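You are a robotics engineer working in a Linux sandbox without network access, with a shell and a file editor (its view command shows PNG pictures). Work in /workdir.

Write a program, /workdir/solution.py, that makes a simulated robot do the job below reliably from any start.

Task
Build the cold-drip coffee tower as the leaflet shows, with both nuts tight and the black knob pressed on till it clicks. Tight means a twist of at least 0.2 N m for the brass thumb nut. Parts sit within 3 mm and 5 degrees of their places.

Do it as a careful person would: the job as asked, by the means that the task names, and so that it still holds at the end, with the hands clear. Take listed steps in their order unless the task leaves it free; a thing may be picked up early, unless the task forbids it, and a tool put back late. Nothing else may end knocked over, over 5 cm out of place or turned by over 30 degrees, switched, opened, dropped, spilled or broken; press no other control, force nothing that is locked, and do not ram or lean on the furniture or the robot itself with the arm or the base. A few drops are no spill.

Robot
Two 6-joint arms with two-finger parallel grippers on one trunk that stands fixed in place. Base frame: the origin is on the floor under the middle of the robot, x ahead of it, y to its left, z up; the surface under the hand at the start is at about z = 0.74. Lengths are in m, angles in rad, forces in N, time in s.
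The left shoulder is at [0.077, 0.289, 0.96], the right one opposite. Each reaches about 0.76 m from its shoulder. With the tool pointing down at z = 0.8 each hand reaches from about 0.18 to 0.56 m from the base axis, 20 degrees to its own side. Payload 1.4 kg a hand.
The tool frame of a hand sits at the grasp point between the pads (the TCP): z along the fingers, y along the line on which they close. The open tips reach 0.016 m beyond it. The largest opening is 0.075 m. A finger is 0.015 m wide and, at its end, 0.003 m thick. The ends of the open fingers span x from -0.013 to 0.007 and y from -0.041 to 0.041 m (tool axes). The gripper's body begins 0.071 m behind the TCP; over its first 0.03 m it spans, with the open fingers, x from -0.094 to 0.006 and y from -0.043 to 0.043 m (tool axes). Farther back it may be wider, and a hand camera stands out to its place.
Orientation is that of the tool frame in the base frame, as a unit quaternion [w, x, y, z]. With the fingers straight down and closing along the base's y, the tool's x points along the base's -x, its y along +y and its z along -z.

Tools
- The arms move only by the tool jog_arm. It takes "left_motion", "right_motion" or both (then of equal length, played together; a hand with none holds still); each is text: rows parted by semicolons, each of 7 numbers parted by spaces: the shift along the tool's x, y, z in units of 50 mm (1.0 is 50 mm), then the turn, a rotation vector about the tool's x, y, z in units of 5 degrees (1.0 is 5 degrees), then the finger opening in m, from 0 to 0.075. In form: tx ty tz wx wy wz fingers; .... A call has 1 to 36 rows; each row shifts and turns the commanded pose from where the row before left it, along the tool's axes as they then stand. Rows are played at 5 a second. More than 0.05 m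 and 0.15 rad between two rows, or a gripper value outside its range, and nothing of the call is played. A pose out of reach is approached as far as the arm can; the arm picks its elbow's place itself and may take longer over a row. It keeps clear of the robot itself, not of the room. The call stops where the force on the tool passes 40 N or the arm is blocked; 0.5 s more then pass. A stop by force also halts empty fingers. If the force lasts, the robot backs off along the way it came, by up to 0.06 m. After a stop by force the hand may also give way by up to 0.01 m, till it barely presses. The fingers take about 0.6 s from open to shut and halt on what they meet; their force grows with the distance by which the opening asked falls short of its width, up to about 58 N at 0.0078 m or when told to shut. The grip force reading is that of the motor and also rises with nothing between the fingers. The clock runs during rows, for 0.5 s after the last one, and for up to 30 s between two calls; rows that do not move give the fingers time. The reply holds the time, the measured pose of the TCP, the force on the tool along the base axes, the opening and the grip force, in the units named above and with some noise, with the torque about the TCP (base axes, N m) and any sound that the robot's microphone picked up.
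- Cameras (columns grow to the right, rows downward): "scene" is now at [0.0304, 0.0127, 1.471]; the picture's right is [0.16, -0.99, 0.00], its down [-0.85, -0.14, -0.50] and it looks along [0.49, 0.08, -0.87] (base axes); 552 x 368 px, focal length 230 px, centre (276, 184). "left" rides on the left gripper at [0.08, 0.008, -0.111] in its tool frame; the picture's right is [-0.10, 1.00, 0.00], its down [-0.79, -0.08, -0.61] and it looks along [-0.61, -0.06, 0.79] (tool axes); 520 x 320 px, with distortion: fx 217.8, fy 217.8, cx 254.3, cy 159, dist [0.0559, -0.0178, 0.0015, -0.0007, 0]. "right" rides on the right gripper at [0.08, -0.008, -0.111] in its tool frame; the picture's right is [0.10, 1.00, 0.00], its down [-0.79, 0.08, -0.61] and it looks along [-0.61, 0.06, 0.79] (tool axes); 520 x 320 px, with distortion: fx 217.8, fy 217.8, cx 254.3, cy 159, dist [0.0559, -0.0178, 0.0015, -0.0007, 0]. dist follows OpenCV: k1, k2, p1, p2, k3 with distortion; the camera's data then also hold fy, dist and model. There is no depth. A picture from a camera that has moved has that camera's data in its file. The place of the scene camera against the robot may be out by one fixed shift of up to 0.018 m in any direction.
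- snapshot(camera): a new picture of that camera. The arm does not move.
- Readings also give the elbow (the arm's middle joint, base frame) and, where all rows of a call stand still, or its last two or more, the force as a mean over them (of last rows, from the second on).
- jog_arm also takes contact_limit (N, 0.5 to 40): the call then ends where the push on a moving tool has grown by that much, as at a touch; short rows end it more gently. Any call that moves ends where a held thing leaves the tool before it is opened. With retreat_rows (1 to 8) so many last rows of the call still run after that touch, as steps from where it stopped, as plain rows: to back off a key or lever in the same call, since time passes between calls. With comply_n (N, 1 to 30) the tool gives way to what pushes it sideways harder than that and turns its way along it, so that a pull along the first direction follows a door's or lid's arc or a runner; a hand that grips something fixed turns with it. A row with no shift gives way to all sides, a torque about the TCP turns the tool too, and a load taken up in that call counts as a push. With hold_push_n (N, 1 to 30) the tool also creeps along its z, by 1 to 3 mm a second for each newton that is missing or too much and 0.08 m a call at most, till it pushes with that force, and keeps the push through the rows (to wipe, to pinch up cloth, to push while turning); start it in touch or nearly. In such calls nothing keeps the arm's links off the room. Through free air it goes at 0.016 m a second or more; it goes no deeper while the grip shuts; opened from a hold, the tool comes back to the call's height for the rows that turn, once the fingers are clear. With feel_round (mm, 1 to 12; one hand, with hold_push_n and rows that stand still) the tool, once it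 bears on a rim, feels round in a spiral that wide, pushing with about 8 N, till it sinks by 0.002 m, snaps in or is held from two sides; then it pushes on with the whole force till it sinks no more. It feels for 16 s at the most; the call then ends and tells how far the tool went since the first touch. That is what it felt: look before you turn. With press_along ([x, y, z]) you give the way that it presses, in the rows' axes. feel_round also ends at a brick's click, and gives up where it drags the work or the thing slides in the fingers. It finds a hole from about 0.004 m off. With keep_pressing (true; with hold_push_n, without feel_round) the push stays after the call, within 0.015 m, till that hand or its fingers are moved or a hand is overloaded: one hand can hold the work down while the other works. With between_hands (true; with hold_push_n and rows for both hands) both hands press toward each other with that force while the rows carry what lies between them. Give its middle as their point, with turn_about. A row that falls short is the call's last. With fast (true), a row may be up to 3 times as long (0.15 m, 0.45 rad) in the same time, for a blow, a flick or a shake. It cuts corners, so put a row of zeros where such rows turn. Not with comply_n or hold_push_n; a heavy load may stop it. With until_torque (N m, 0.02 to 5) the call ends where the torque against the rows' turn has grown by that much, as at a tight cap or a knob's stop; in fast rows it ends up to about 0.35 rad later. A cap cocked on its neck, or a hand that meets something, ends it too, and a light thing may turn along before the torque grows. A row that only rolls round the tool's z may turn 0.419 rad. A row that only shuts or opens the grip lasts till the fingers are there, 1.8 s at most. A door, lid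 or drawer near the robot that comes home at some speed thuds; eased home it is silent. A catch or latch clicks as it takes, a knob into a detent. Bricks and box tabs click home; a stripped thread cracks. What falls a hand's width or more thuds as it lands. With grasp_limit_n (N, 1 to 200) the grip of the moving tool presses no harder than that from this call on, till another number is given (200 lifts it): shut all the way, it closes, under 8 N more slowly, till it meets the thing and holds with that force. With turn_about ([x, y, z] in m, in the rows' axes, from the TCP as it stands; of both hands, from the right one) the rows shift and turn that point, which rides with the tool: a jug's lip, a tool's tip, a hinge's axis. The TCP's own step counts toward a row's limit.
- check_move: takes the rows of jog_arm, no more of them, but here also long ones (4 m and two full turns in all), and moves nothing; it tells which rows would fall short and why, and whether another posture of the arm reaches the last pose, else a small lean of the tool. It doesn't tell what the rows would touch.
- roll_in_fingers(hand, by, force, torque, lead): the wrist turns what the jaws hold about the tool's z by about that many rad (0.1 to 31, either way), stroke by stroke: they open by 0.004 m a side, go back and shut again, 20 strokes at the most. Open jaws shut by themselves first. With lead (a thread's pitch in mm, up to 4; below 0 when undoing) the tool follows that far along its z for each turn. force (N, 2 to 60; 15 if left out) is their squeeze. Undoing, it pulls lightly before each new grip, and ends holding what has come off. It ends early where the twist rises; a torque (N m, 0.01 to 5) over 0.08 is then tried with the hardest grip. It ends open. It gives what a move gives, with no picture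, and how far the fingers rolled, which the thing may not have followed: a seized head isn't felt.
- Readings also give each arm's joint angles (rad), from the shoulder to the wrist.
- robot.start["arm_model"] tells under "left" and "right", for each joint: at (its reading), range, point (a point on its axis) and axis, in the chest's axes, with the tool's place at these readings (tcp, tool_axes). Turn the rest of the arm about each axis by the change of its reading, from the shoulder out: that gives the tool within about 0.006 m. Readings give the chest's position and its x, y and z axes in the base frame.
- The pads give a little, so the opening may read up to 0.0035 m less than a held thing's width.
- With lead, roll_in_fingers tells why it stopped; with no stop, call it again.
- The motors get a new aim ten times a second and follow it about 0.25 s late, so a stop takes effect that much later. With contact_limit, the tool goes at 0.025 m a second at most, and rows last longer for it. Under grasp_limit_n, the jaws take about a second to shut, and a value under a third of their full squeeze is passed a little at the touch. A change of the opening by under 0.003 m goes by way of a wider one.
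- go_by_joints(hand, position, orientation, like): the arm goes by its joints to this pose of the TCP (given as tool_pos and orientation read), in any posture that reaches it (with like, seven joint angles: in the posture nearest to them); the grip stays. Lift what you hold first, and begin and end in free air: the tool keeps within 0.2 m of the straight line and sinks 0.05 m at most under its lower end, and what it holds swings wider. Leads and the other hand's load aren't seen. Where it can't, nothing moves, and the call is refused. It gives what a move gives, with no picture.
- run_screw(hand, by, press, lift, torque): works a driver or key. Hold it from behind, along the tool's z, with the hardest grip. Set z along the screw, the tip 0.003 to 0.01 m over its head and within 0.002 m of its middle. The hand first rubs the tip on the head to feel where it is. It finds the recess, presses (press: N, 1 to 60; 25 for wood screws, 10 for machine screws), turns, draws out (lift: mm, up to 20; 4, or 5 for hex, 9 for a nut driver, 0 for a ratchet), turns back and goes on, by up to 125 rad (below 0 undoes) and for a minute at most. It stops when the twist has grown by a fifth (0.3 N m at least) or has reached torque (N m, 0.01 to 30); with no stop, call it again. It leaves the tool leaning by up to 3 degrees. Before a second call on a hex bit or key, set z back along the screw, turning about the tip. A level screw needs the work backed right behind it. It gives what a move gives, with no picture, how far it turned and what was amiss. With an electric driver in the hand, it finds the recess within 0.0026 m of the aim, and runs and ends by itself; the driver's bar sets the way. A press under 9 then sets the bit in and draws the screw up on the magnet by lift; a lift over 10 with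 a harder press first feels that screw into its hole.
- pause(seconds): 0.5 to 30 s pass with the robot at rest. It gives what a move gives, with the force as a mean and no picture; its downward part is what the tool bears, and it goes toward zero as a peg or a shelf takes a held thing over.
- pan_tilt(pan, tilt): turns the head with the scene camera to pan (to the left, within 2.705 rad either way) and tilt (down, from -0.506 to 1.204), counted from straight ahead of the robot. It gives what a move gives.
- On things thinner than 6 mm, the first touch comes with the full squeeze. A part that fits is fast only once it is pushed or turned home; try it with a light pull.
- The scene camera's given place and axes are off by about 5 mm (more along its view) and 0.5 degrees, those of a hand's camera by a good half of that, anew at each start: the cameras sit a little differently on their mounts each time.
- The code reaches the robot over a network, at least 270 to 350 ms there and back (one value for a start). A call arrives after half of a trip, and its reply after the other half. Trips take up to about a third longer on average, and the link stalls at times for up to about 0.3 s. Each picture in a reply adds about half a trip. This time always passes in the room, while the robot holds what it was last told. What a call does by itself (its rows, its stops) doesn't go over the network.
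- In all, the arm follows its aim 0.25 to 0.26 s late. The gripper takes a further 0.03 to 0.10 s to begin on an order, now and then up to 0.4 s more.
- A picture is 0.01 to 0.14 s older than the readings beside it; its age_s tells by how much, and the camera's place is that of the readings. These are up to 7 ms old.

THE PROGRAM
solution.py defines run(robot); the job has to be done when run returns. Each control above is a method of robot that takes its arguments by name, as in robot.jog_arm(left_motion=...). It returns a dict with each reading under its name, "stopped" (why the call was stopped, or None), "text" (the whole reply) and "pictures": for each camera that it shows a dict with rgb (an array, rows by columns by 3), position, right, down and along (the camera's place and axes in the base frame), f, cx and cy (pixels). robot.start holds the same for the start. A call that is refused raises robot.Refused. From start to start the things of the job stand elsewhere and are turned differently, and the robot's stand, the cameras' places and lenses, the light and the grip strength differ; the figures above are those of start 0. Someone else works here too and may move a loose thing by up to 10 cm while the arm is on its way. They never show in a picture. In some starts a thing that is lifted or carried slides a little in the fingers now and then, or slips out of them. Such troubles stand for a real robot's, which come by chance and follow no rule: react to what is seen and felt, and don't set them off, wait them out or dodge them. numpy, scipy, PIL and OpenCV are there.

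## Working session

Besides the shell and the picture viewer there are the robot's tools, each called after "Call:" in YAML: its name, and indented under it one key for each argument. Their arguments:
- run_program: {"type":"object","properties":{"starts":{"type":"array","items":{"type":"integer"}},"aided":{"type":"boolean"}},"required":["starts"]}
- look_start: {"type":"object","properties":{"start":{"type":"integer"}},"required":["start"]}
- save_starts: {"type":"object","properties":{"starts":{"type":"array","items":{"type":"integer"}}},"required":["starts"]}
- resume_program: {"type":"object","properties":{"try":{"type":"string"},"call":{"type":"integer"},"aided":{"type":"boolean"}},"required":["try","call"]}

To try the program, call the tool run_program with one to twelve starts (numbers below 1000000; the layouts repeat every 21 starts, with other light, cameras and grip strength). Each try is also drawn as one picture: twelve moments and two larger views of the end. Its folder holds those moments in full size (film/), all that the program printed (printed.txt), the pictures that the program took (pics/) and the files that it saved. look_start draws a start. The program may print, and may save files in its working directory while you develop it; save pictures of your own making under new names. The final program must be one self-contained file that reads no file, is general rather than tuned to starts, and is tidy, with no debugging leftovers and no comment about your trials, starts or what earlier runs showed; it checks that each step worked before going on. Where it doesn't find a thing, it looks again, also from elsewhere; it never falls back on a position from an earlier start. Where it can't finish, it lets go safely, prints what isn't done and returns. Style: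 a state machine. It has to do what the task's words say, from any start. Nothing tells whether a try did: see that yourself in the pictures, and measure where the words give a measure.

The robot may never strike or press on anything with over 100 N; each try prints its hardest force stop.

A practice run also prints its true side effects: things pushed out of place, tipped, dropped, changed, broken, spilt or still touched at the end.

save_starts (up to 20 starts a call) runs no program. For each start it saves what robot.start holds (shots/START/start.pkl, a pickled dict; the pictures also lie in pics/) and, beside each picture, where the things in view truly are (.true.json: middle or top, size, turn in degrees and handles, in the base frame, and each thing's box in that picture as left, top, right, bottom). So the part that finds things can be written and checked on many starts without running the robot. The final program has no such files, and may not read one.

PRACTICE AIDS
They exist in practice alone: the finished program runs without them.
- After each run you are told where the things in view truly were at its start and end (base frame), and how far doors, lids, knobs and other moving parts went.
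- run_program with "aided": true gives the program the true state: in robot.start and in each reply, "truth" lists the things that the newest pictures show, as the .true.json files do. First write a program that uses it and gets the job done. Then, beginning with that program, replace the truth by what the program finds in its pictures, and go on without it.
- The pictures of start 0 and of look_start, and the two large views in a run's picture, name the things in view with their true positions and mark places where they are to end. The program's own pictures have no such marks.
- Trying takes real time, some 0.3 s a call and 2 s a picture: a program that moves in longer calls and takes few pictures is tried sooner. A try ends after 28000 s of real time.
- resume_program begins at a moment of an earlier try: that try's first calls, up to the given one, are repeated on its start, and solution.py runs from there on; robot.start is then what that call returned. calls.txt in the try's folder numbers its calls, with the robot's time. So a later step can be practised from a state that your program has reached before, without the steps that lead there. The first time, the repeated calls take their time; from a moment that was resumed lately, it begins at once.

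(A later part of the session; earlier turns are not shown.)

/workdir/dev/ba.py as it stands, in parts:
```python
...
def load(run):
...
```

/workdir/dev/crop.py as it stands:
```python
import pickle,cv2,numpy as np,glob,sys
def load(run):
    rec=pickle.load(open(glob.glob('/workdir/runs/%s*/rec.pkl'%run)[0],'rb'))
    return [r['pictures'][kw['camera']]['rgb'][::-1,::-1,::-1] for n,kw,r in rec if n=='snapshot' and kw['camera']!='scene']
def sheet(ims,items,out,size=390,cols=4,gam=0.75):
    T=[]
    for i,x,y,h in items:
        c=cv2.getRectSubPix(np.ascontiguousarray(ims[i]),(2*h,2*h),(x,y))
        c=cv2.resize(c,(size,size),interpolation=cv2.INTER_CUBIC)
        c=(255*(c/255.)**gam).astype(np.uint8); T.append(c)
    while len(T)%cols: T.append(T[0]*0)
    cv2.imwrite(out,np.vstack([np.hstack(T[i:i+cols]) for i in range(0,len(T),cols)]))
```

Call:
run_program:
  starts: [33,34,35,36,37,38,39,40]
  aided: true

```text
start 33: the program ran to its end; ended at 20 s after 13 calls; force stops 0; side effects: none; picture: runs/008_start33/film.png
truly, at the start (base frame, m): tower base middle [0.452, 0.099, 0.857], turned -91.0 degrees; cork mat middle [0.311, 0.061, 0.745], turned -69.0 degrees; glass carafe middle [0.345, -0.052, 0.769], turned -95.0 degrees; white funnel lid middle [0.232, -0.042, 0.747], turned -155.0 degrees; wooden pillar middle [0.512, -0.074, 0.793], turned -86.0 degrees; wooden pillar middle [0.515, -0.122, 0.793], turned -86.0 degrees; wooden pillar middle [0.56, -0.071, 0.793], turned -86.0 degrees; wooden pillar middle [0.563, -0.119, 0.793], turned -86.0 degrees; tower shelf middle [0.578, 0.111, 0.745], turned -90.0 degrees; black collar middle [0.284, 0.153, 0.748], turned -97.0 degrees; tower shelf middle [0.525, 0.35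, 0.745], turned -177.0 degrees; black collar middle [0.325, 0.235, 0.748], turned -62.0 degrees; amber grounds cylinder middle [0.423, 0.237, 0.773], turned -117.0 degrees; ceramic filter disc middle [0.343, 0.395, 0.761], turned -97.0 degrees; steel drip dish middle [0.307, 0.325, 0.747], turned -95.0 degrees; blue water flask middle [0.392, 0.325, 0.779], turned -90.0 degrees
truly, at the end (base frame, m): tower base middle [0.452, 0.099, 0.857], turned -91.0 degrees; cork mat middle [0.311, 0.061, 0.745], turned -69.0 degrees; glass carafe middle [0.345, -0.052, 0.769], turned -95.0 degrees; white funnel lid middle [0.232, -0.042, 0.747], turned -155.0 degrees; wooden pillar middle [0.512, -0.074, 0.793], turned -86.0 degrees; wooden pillar middle [0.515, -0.122, 0.793], turned -86.0 degrees; wooden pillar middle [0.56, -0.071, 0.793], turned -86.0 degrees; wooden pillar middle [0.563, -0.119, 0.793], turned -86.0 degrees; tower shelf middle [0.578, 0.111, 0.745], turned -90.0 degrees; black collar middle [0.284, 0.153, 0.748], turned -97.0 degrees; tower shelf middle [0.525, 0.35, 0.745], turned -177.0 degrees; black collar middle [0.325, 0.235, 0.748], turned -62.0 degrees; amber grounds cylinder middle [0.423, 0.237, 0.773], turned -117.0 degrees; ceramic filter disc middle [0.343, 0.395, 0.761], turned -97.0 degrees; steel drip dish middle [0.307, 0.325, 0.747], turned -95.0 degrees; blue water flask middle [0.392, 0.325, 0.779], turned -90.0 degrees
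real 24.773048400878906 1797911169.9420083 /workdir/runs/008_start33 True 2

start 34: the program ran to its end; ended at 19 s after 13 calls; force stops 0; side effects: none; picture: runs/008_start34/film.png
truly, at the start (base frame, m): tower base middle [0.485, 0.14, 0.857], turned -90.0 degrees; cork mat middle [0.438, -0.005, 0.745], turned -173.0 degrees; glass carafe middle [0.588, 0.065, 0.769], turned 22.0 degrees; white funnel lid middle [0.328, 0.072, 0.747], turned -79.0 degrees; wooden pillar middle [0.609, -0.041, 0.793], turned -95.0 degrees; wooden pillar middle [0.605, -0.089, 0.793], turned -95.0 degrees; wooden pillar middle [0.657, -0.045, 0.793], turned -95.0 degrees; wooden pillar middle [0.652, -0.093, 0.793], turned -95.0 degrees; tower shelf middle [0.607, 0.236, 0.745], turned -75.0 degrees; black collar middle [0.319, 0.196, 0.748], turned -78.0 degrees; tower shelf middle [0.571, 0.403, 0.745], turned 9.0 degrees; black collar middle [0.34, 0.285, 0.748], turned 82.0 degrees; amber grounds cylinder middle [0.435, 0.289, 0.773], turned 40.0 degrees; ceramic filter disc middle [0.518, 0.288, 0.761], turned -87.0 degrees; steel drip dish middle [0.338, 0.406, 0.747], turned -3.0 degrees; blue water flask middle [0.425, 0.43, 0.779], turned 168.0 degrees
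truly, at the end (base frame, m): tower base middle [0.485, 0.14, 0.857], turned -90.0 degrees; cork mat middle [0.438, -0.005, 0.745], turned -173.0 degrees; glass carafe middle [0.588, 0.065, 0.769], turned 22.0 degrees; white funnel lid middle [0.328, 0.072, 0.747], turned -79.0 degrees; wooden pillar middle [0.609, -0.041, 0.793], turned -95.0 degrees; wooden pillar middle [0.605, -0.089, 0.793], turned -95.0 degrees; wooden pillar middle [0.657, -0.045, 0.793], turned -95.0 degrees; wooden pillar middle [0.652, -0.093, 0.793], turned -95.0 degrees; tower shelf middle [0.607, 0.236, 0.745], turned -75.0 degrees; black collar middle [0.319, 0.196, 0.748], turned -78.0 degrees; tower shelf middle [0.571, 0.403, 0.745], turned 9.0 degrees; black collar middle [0.34, 0.285, 0.748], turned 82.0 degrees; amber grounds cylinder middle [0.435, 0.289, 0.773], turned 40.0 degrees; ceramic filter disc middle [0.518, 0.288, 0.761], turned -87.0 degrees; steel drip dish middle [0.338, 0.406, 0.747], turned -3.0 degrees; blue water flask middle [0.425, 0.43, 0.779], turned 168.0 degrees
real 21.590556144714355 1797911200.2191005 /workdir/runs/008_start34 True 2

start 35: the program ran to its end; ended at 19 s after 13 calls; force stops 0; side effects: none; picture: runs/008_start35/film.png
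truly, at the start (base frame, m): tower base middle [0.45, 0.08, 0.857], turned -91.0 degrees; cork mat middle [0.295, 0.06, 0.745], turned -90.0 degrees; glass carafe middle [0.379, -0.062, 0.769], turned -87.0 degrees; white funnel lid middle [0.298, -0.021, 0.747], turned -101.0 degrees; wooden pillar middle [0.509, -0.061, 0.793], turned -85.0 degrees; wooden pillar middle [0.513, -0.109, 0.793], turned -85.0 degrees; wooden pillar middle [0.557, -0.058, 0.793], turned -85.0 degrees; wooden pillar middle [0.561, -0.105, 0.793], turned -85.0 degrees; tower shelf middle [0.549, 0.072, 0.745], turned -93.0 degrees; black collar middle [0.328, 0.133, 0.748], turned -89.0 degrees; tower shelf middle [0.562, 0.293, 0.745], turned 101.0 degrees; black collar middle [0.243, 0.208, 0.748], turned 86.0 degrees; amber grounds cylinder middle [0.357, 0.24, 0.773], turned 51.0 degrees; ceramic filter disc middle [0.47, 0.32, 0.761], turned -23.0 degrees; steel drip dish middle [0.27, 0.345, 0.747], turned 32.0 degrees; blue water flask middle [0.368, 0.358, 0.779], turned -161.0 degrees
truly, at the end (base frame, m): tower base middle [0.45, 0.08, 0.857], turned -91.0 degrees; cork mat middle [0.295, 0.06, 0.745], turned -90.0 degrees; glass carafe middle [0.379, -0.062, 0.769], turned -87.0 degrees; white funnel lid middle [0.298, -0.021, 0.747], turned -101.0 degrees; wooden pillar middle [0.509, -0.061, 0.793], turned -85.0 degrees; wooden pillar middle [0.513, -0.109, 0.793], turned -85.0 degrees; wooden pillar middle [0.557, -0.058, 0.793], turned -85.0 degrees; wooden pillar middle [0.561, -0.105, 0.793], turned -85.0 degrees; tower shelf middle [0.549, 0.072, 0.745], turned -93.0 degrees; black collar middle [0.328, 0.133, 0.748], turned -89.0 degrees; tower shelf middle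 [0.562, 0.293, 0.745], turned 101.0 degrees; black collar middle [0.243, 0.208, 0.748], turned 86.0 degrees; amber grounds cylinder middle [0.357, 0.24, 0.773], turned 51.0 degrees; ceramic filter disc middle [0.47, 0.32, 0.761], turned -23.0 degrees; steel drip dish middle [0.27, 0.345, 0.747], turned 32.0 degrees; blue water flask middle [0.368, 0.358, 0.779], turned -161.0 degrees
real 22.319108247756958 1797911199.8965907 /workdir/runs/008_start35 True 2

start 36: the program ran to its end; ended at 19 s after 13 calls; force stops 0; side effects: none; picture: runs/008_start36/film.png
truly, at the start (base frame, m): tower base middle [0.447, 0.131, 0.857], turned -91.0 degrees; cork mat middle [0.339, 0.149, 0.745], turned -77.0 degrees; glass carafe middle [0.431, -0.011, 0.769], turned -112.0 degrees; white funnel lid middle [0.339, 0.014, 0.747], turned -97.0 degrees; wooden pillar middle [0.607, -0.008, 0.793], turned -107.0 degrees; wooden pillar middle [0.593, -0.054, 0.793], turned -107.0 degrees; wooden pillar middle [0.653, -0.022, 0.793], turned -107.0 degrees; wooden pillar middle [0.639, -0.068, 0.793], turned -107.0 degrees; tower shelf middle [0.608, 0.113, 0.745], turned -85.0 degrees; black collar middle [0.468, 0.262, 0.748], turned 5.0 degrees; tower shelf middle [0.566, 0.291, 0.745], turned -95.0 degrees; black collar middle [0.341, 0.427, 0.748], turned 70.0 degrees; amber grounds cylinder middle [0.348, 0.233, 0.773], turned -82.0 degrees; ceramic filter disc middle [0.446, 0.454, 0.761], turned -42.0 degrees; steel drip dish middle [0.36, 0.327, 0.747], turned 116.0 degrees; blue water flask middle [0.587, 0.417, 0.779], turned 89.0 degrees
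truly, at the end (base frame, m): tower base middle [0.447, 0.131, 0.857], turned -91.0 degrees; cork mat middle [0.339, 0.149, 0.745], turned -77.0 degrees; glass carafe middle [0.431, -0.011, 0.769], turned -112.0 degrees; white funnel lid middle [0.339, 0.014, 0.747], turned -97.0 degrees; wooden pillar middle [0.607, -0.008, 0.793], turned -107.0 degrees; wooden pillar middle [0.593, -0.054, 0.793], turned -107.0 degrees; wooden pillar middle [0.653, -0.022, 0.793], turned -107.0 degrees; wooden pillar middle [0.639, -0.068, 0.793], turned -107.0 degrees; tower shelf middle [0.608, 0.113, 0.745], turned -85.0 degrees; black collar middle [0.468, 0.262, 0.748], turned 5.0 degrees; tower shelf middle [0.566, 0.291, 0.745], turned -95.0 degrees; black collar middle [0.341, 0.427, 0.748], turned 70.0 degrees; amber grounds cylinder middle [0.348, 0.233, 0.773], turned -82.0 degrees; ceramic filter disc middle [0.446, 0.454, 0.761], turned -42.0 degrees; steel drip dish middle [0.36, 0.327, 0.747], turned 116.0 degrees; blue water flask middle [0.587, 0.417, 0.779], turned 89.0 degrees
real 21.864047288894653 1797911200.8171682 /workdir/runs/008_start36 True 2

start 37: the program ran to its end; ended at 19 s after 13 calls; force stops 0; side effects: none; picture: runs/008_start37/film.png
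truly, at the start (base frame, m): tower base middle [0.437, 0.148, 0.857], turned -85.0 degrees; cork mat middle [0.285, 0.133, 0.745], turned 3.0 degrees; glass carafe middle [0.388, 0.016, 0.769], turned -87.0 degrees; white funnel lid middle [0.29, 0.018, 0.747], turned -90.0 degrees; wooden pillar middle [0.497, -0.031, 0.793], turned -101.0 degrees; wooden pillar middle [0.487, -0.078, 0.793], turned -101.0 degrees; wooden pillar middle [0.544, -0.041, 0.793], turned -101.0 degrees; wooden pillar middle [0.534, -0.088, 0.793], turned -101.0 degrees; tower shelf middle [0.598, 0.192, 0.745], turned 103.0 degrees; black collar middle [0.268, 0.444, 0.748], turned -156.0 degrees; tower shelf middle [0.59, 0.376, 0.745], turned -107.0 degrees; black collar middle [0.252, 0.336, 0.748], turned -148.0 degrees; amber grounds cylinder middle [0.298, 0.228, 0.773], turned 30.0 degrees; ceramic filter disc middle [0.39, 0.333, 0.761], turned 175.0 degrees; steel drip dish middle [0.473, 0.35, 0.747], turned 80.0 degrees; blue water flask middle [0.391, 0.415, 0.779], turned -90.0 degrees
truly, at the end (base frame, m): tower base middle [0.437, 0.148, 0.857], turned -85.0 degrees; cork mat middle [0.285, 0.133, 0.745], turned 3.0 degrees; glass carafe middle [0.388, 0.016, 0.769], turned -87.0 degrees; white funnel lid middle [0.29, 0.018, 0.747], turned -90.0 degrees; wooden pillar middle [0.497, -0.031, 0.793], turned -101.0 degrees; wooden pillar middle [0.487, -0.078, 0.793], turned -101.0 degrees; wooden pillar middle [0.544, -0.041, 0.793], turned -101.0 degrees; wooden pillar middle [0.534, -0.088, 0.793], turned -101.0 degrees; tower shelf middle [0.598, 0.192, 0.745], turned 103.0 degrees; black collar middle [0.268, 0.444, 0.748], turned -156.0 degrees; tower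 shelf middle [0.59, 0.376, 0.745], turned -107.0 degrees; black collar middle [0.252, 0.336, 0.748], turned -148.0 degrees; amber grounds cylinder middle [0.298, 0.228, 0.773], turned 30.0 degrees; ceramic filter disc middle [0.39, 0.333, 0.761], turned 175.0 degrees; steel drip dish middle [0.473, 0.35, 0.747], turned 80.0 degrees; blue water flask middle [0.391, 0.415, 0.779], turned -90.0 degrees
real 23.71727228164673 1797911169.1992025 /workdir/runs/008_start37 True 2

start 38: the program ran to its end; ended at 20 s after 13 calls; force stops 0; side effects: none; picture: runs/008_start38/film.png
truly, at the start (base frame, m): tower base middle [0.445, 0.205, 0.857], turned -94.0 degrees; cork mat middle [0.331, 0.21, 0.745], turned -15.0 degrees; glass carafe middle [0.37, 0.046, 0.769], turned -81.0 degrees; white funnel lid middle [0.29, 0.068, 0.747], turned -90.0 degrees; wooden pillar middle [0.516, 0.046, 0.793], turned -88.0 degrees; wooden pillar middle [0.518, -0.002, 0.793], turned -88.0 degrees; wooden pillar middle [0.564, 0.048, 0.793], turned -88.0 degrees; wooden pillar middle [0.566, 0.0, 0.793], turned -88.0 degrees; tower shelf middle [0.557, 0.16, 0.745], turned -91.0 degrees; black collar middle [0.292, 0.291, 0.748], turned -94.0 degrees; tower shelf middle [0.551, 0.34, 0.745], turned -86.0 degrees; black collar middle [0.297, 0.366, 0.748], turned 71.0 degrees; amber grounds cylinder middle [0.385, 0.334, 0.773], turned -90.0 degrees; ceramic filter disc middle [0.486, 0.465, 0.761], turned -24.0 degrees; steel drip dish middle [0.291, 0.459, 0.747], turned 116.0 degrees; blue water flask middle [0.39, 0.426, 0.779], turned -121.0 degrees
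truly, at the end (base frame, m): tower base middle [0.445, 0.205, 0.857], turned -94.0 degrees; cork mat middle [0.331, 0.21, 0.745], turned -15.0 degrees; glass carafe middle [0.37, 0.046, 0.769], turned -81.0 degrees; white funnel lid middle [0.29, 0.068, 0.747], turned -90.0 degrees; wooden pillar middle [0.516, 0.046, 0.793], turned -88.0 degrees; wooden pillar middle [0.518, -0.002, 0.793], turned -88.0 degrees; wooden pillar middle [0.564, 0.048, 0.793], turned -88.0 degrees; wooden pillar middle [0.566, 0.0, 0.793], turned -88.0 degrees; tower shelf middle [0.557, 0.16, 0.745], turned -91.0 degrees; black collar middle [0.292, 0.291, 0.748], turned -94.0 degrees; tower shelf middle [0.551, 0.34, 0.745], turned -86.0 degrees; black collar middle [0.297, 0.366, 0.748], turned 71.0 degrees; amber grounds cylinder middle [0.385, 0.334, 0.773], turned -90.0 degrees; ceramic filter disc middle [0.486, 0.465, 0.761], turned -24.0 degrees; steel drip dish middle [0.291, 0.459, 0.747], turned 116.0 degrees; blue water flask middle [0.39, 0.426, 0.779], turned -121.0 degrees
real 24.874027013778687 1797911169.9142127 /workdir/runs/008_start38 True 2

start 39: the program ran to its end; ended at 19 s after 13 calls; force stops 0; side effects: none; picture: runs/008_start39/film.png
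truly, at the start (base frame, m): tower base middle [0.475, 0.111, 0.857], turned 180.0 degrees; cork mat middle [0.337, 0.125, 0.745], turned -84.0 degrees; glass carafe middle [0.507, -0.086, 0.769], turned -10.0 degrees; white funnel lid middle [0.472, 0.007, 0.747], turned 0.0 degrees; wooden pillar middle [0.596, -0.013, 0.793], turned -99.0 degrees; wooden pillar middle [0.588, -0.06, 0.793], turned -99.0 degrees; wooden pillar middle [0.643, -0.021, 0.793], turned -99.0 degrees; wooden pillar middle [0.635, -0.068, 0.793], turned -99.0 degrees; tower shelf middle [0.627, 0.107, 0.745], turned -85.0 degrees; black collar middle [0.313, 0.309, 0.748], turned 134.0 degrees; tower shelf middle [0.621, 0.289, 0.745], turned -91.0 degrees; black collar middle [0.509, 0.303, 0.748], turned 91.0 degrees; amber grounds cylinder middle [0.377, 0.213, 0.773], turned 70.0 degrees; ceramic filter disc middle [0.49, 0.229, 0.761], turned -83.0 degrees; steel drip dish middle [0.405, 0.319, 0.747], turned -12.0 degrees; blue water flask middle [0.52, 0.383, 0.779], turned -78.0 degrees
truly, at the end (base frame, m): tower base middle [0.475, 0.111, 0.857], turned 180.0 degrees; cork mat middle [0.337, 0.125, 0.745], turned -84.0 degrees; glass carafe middle [0.507, -0.086, 0.769], turned -10.0 degrees; white funnel lid middle [0.472, 0.007, 0.747], turned 0.0 degrees; wooden pillar middle [0.596, -0.013, 0.793], turned -99.0 degrees; wooden pillar middle [0.588, -0.06, 0.793], turned -99.0 degrees; wooden pillar middle [0.643, -0.021, 0.793], turned -99.0 degrees; wooden pillar middle [0.635, -0.068, 0.793], turned -99.0 degrees; tower shelf middle [0.627, 0.107, 0.745], turned -85.0 degrees; black collar middle [0.313, 0.309, 0.748], turned 134.0 degrees; tower shelf middle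 [0.621, 0.289, 0.745], turned -91.0 degrees; black collar middle [0.509, 0.303, 0.748], turned 91.0 degrees; amber grounds cylinder middle [0.377, 0.213, 0.773], turned 70.0 degrees; ceramic filter disc middle [0.49, 0.229, 0.761], turned -83.0 degrees; steel drip dish middle [0.405, 0.319, 0.747], turned -12.0 degrees; blue water flask middle [0.52, 0.383, 0.779], turned -78.0 degrees
real 24.743709802627563 1797911169.9683082 /workdir/runs/008_start39 True 2

start 40: the program ran to its end; ended at 20 s after 13 calls; force stops 0; side effects: none; picture: runs/008_start40/film.png
truly, at the start (base frame, m): tower base middle [0.485, 0.14, 0.857], turned -90.0 degrees; cork mat middle [0.314, 0.113, 0.745], turned 74.0 degrees; glass carafe middle [0.458, -0.034, 0.769], turned -91.0 degrees; white funnel lid middle [0.382, -0.021, 0.747], turned -93.0 degrees; wooden pillar middle [0.597, -0.018, 0.793], turned -95.0 degrees; wooden pillar middle [0.592, -0.066, 0.793], turned -95.0 degrees; wooden pillar middle [0.645, -0.023, 0.793], turned -95.0 degrees; wooden pillar middle [0.64, -0.071, 0.793], turned -95.0 degrees; tower shelf middle [0.626, 0.105, 0.745], turned -68.0 degrees; black collar middle [0.378, 0.207, 0.748], turned 52.0 degrees; tower shelf middle [0.645, 0.304, 0.745], turned -88.0 degrees; black collar middle [0.301, 0.34, 0.748], turned -98.0 degrees; amber grounds cylinder middle [0.385, 0.318, 0.773], turned -113.0 degrees; ceramic filter disc middle [0.543, 0.323, 0.761], turned -94.0 degrees; steel drip dish middle [0.306, 0.422, 0.747], turned -20.0 degrees; blue water flask middle [0.413, 0.418, 0.779], turned -31.0 degrees
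truly, at the end (base frame, m): tower base middle [0.485, 0.14, 0.857], turned -90.0 degrees; cork mat middle [0.314, 0.113, 0.745], turned 74.0 degrees; glass carafe middle [0.458, -0.034, 0.769], turned -91.0 degrees; white funnel lid middle [0.382, -0.021, 0.747], turned -93.0 degrees; wooden pillar middle [0.597, -0.018, 0.793], turned -95.0 degrees; wooden pillar middle [0.592, -0.066, 0.793], turned -95.0 degrees; wooden pillar middle [0.645, -0.023, 0.793], turned -95.0 degrees; wooden pillar middle [0.64, -0.071, 0.793], turned -95.0 degrees; tower shelf middle [0.626, 0.105, 0.745], turned -68.0 degrees; black collar middle [0.378, 0.207, 0.748], turned 52.0 degrees; tower shelf middle [0.645, 0.304, 0.745], turned -88.0 degrees; black collar middle [0.301, 0.34, 0.748], turned -98.0 degrees; amber grounds cylinder middle [0.385, 0.318, 0.773], turned -113.0 degrees; ceramic filter disc middle [0.543, 0.323, 0.761], turned -94.0 degrees; steel drip dish middle [0.306, 0.422, 0.747], turned -20.0 degrees; blue water flask middle [0.413, 0.418, 0.779], turned -31.0 degrees
real 22.75836968421936 1797911199.6417277 /workdir/runs/008_start40 True 2
```

```bash
cd /workdir/dev; python3 - <<'E'
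import pickle,glob,cv2,numpy as np
rows=[]
for s in (22,39):
    rec=pickle.load(open(glob.glob(f'/workdir/runs/00[78]_start{s}/rec.pkl')[0],'rb'))
    ims=[cv2.resize(r['pictures'][kw['camera']]['rgb'][:,:,::-1],(520,320)) if kw['camera']=='scene' else r['pictures'][kw['camera']]['rgb'][::-1,::-1,::-1] for n,kw,r in rec if n=='snapshot']
    if s==22: rows+=[np.hstack(ims[i*3:i*3+3]) for i in range(3)]
    else: rows+=[np.hstack(ims[:3])]
cv2.imwrite('../tmp/a.png',np.vstack(rows))
E
```

```text
(no output)
```

View /workdir/tmp/a.png

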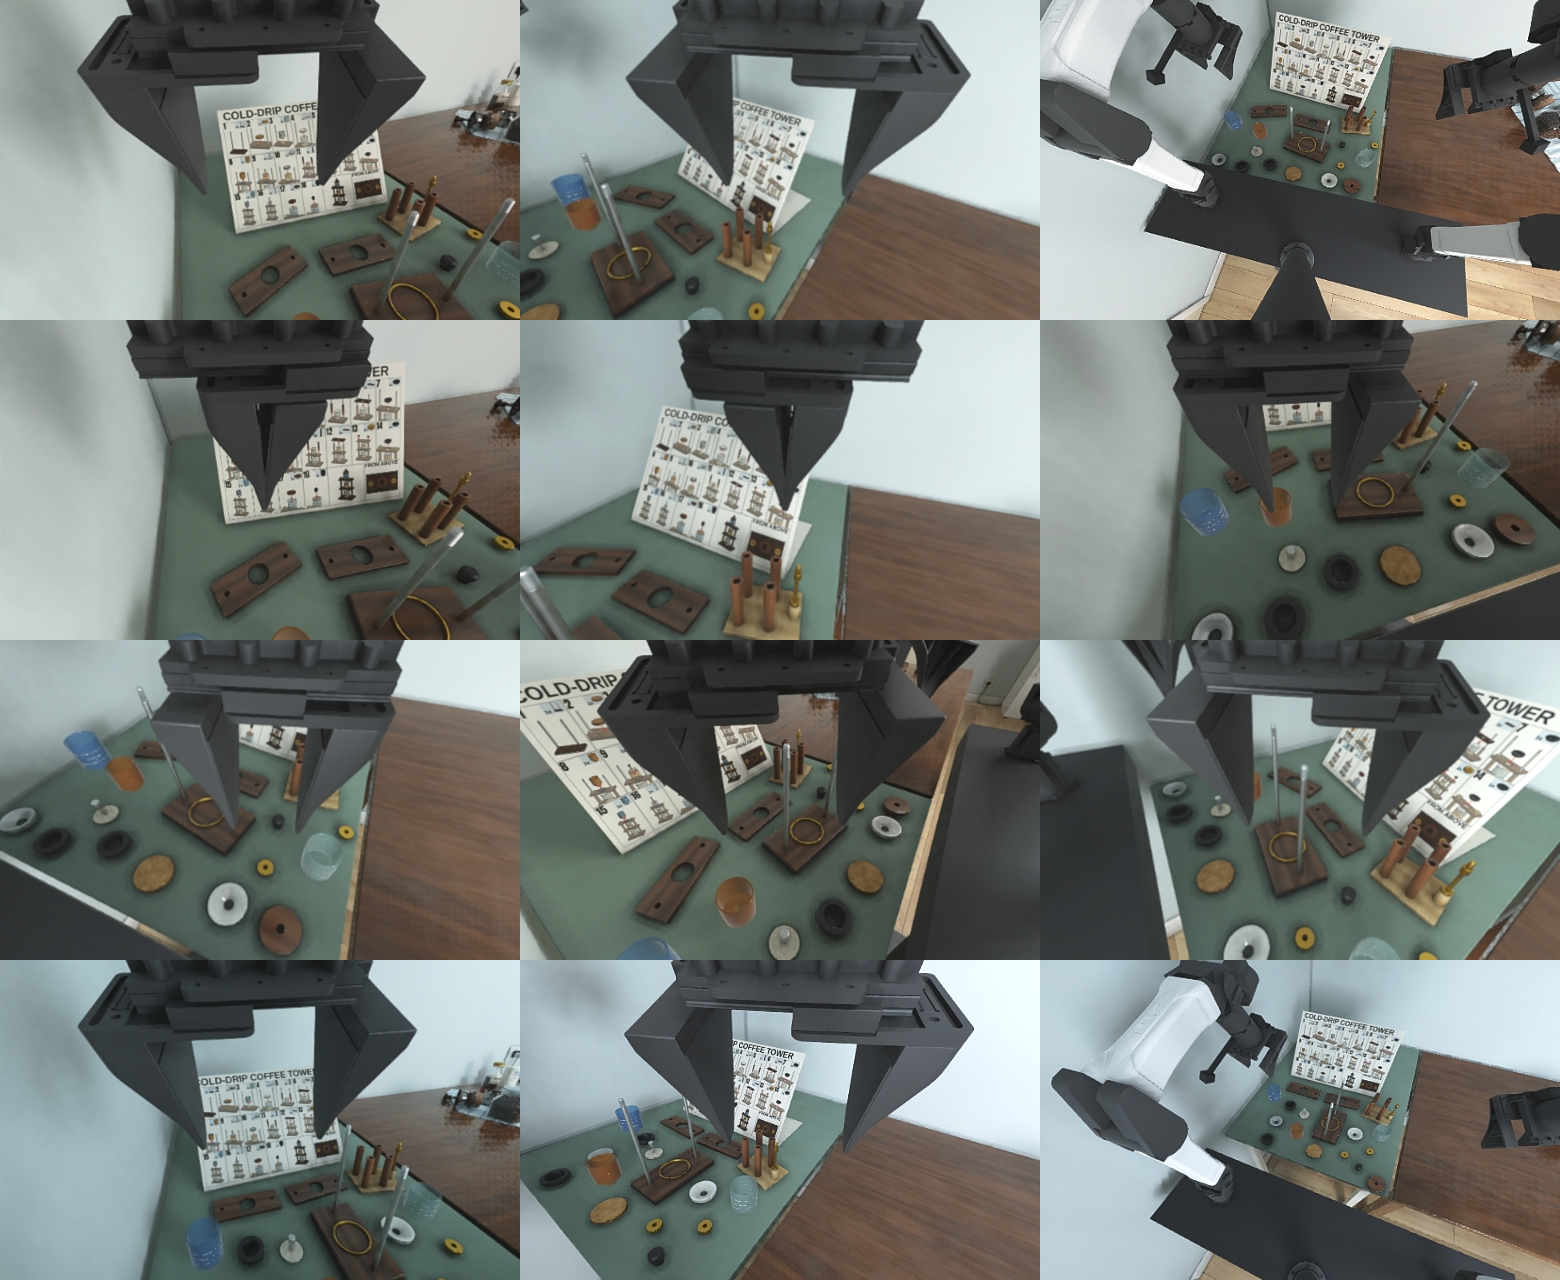

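```bash
cd /workdir/dev; python3 - <<'E'
from crop import *
ims=load('005')
def c(i,x0,y0,x1,y1,k): 
    a=cv2.resize(np.ascontiguousarray(ims[i][y0:y1,x0:x1]),None,fx=k,fy=k,interpolation=cv2.INTER_CUBIC); return (255*(a/255.)**.6).astype(np.uint8)
print(len(ims))
top=c(29,80,40,460,210,4)
bot=np.hstack([cv2.resize(c(i,0,0,520,320,1),(760,468),interpolation=cv2.INTER_CUBIC) for i in (35,41)])
cv2.imwrite('../tmp/a.png',np.vstack([top,bot]))
E
```

```text
52
```

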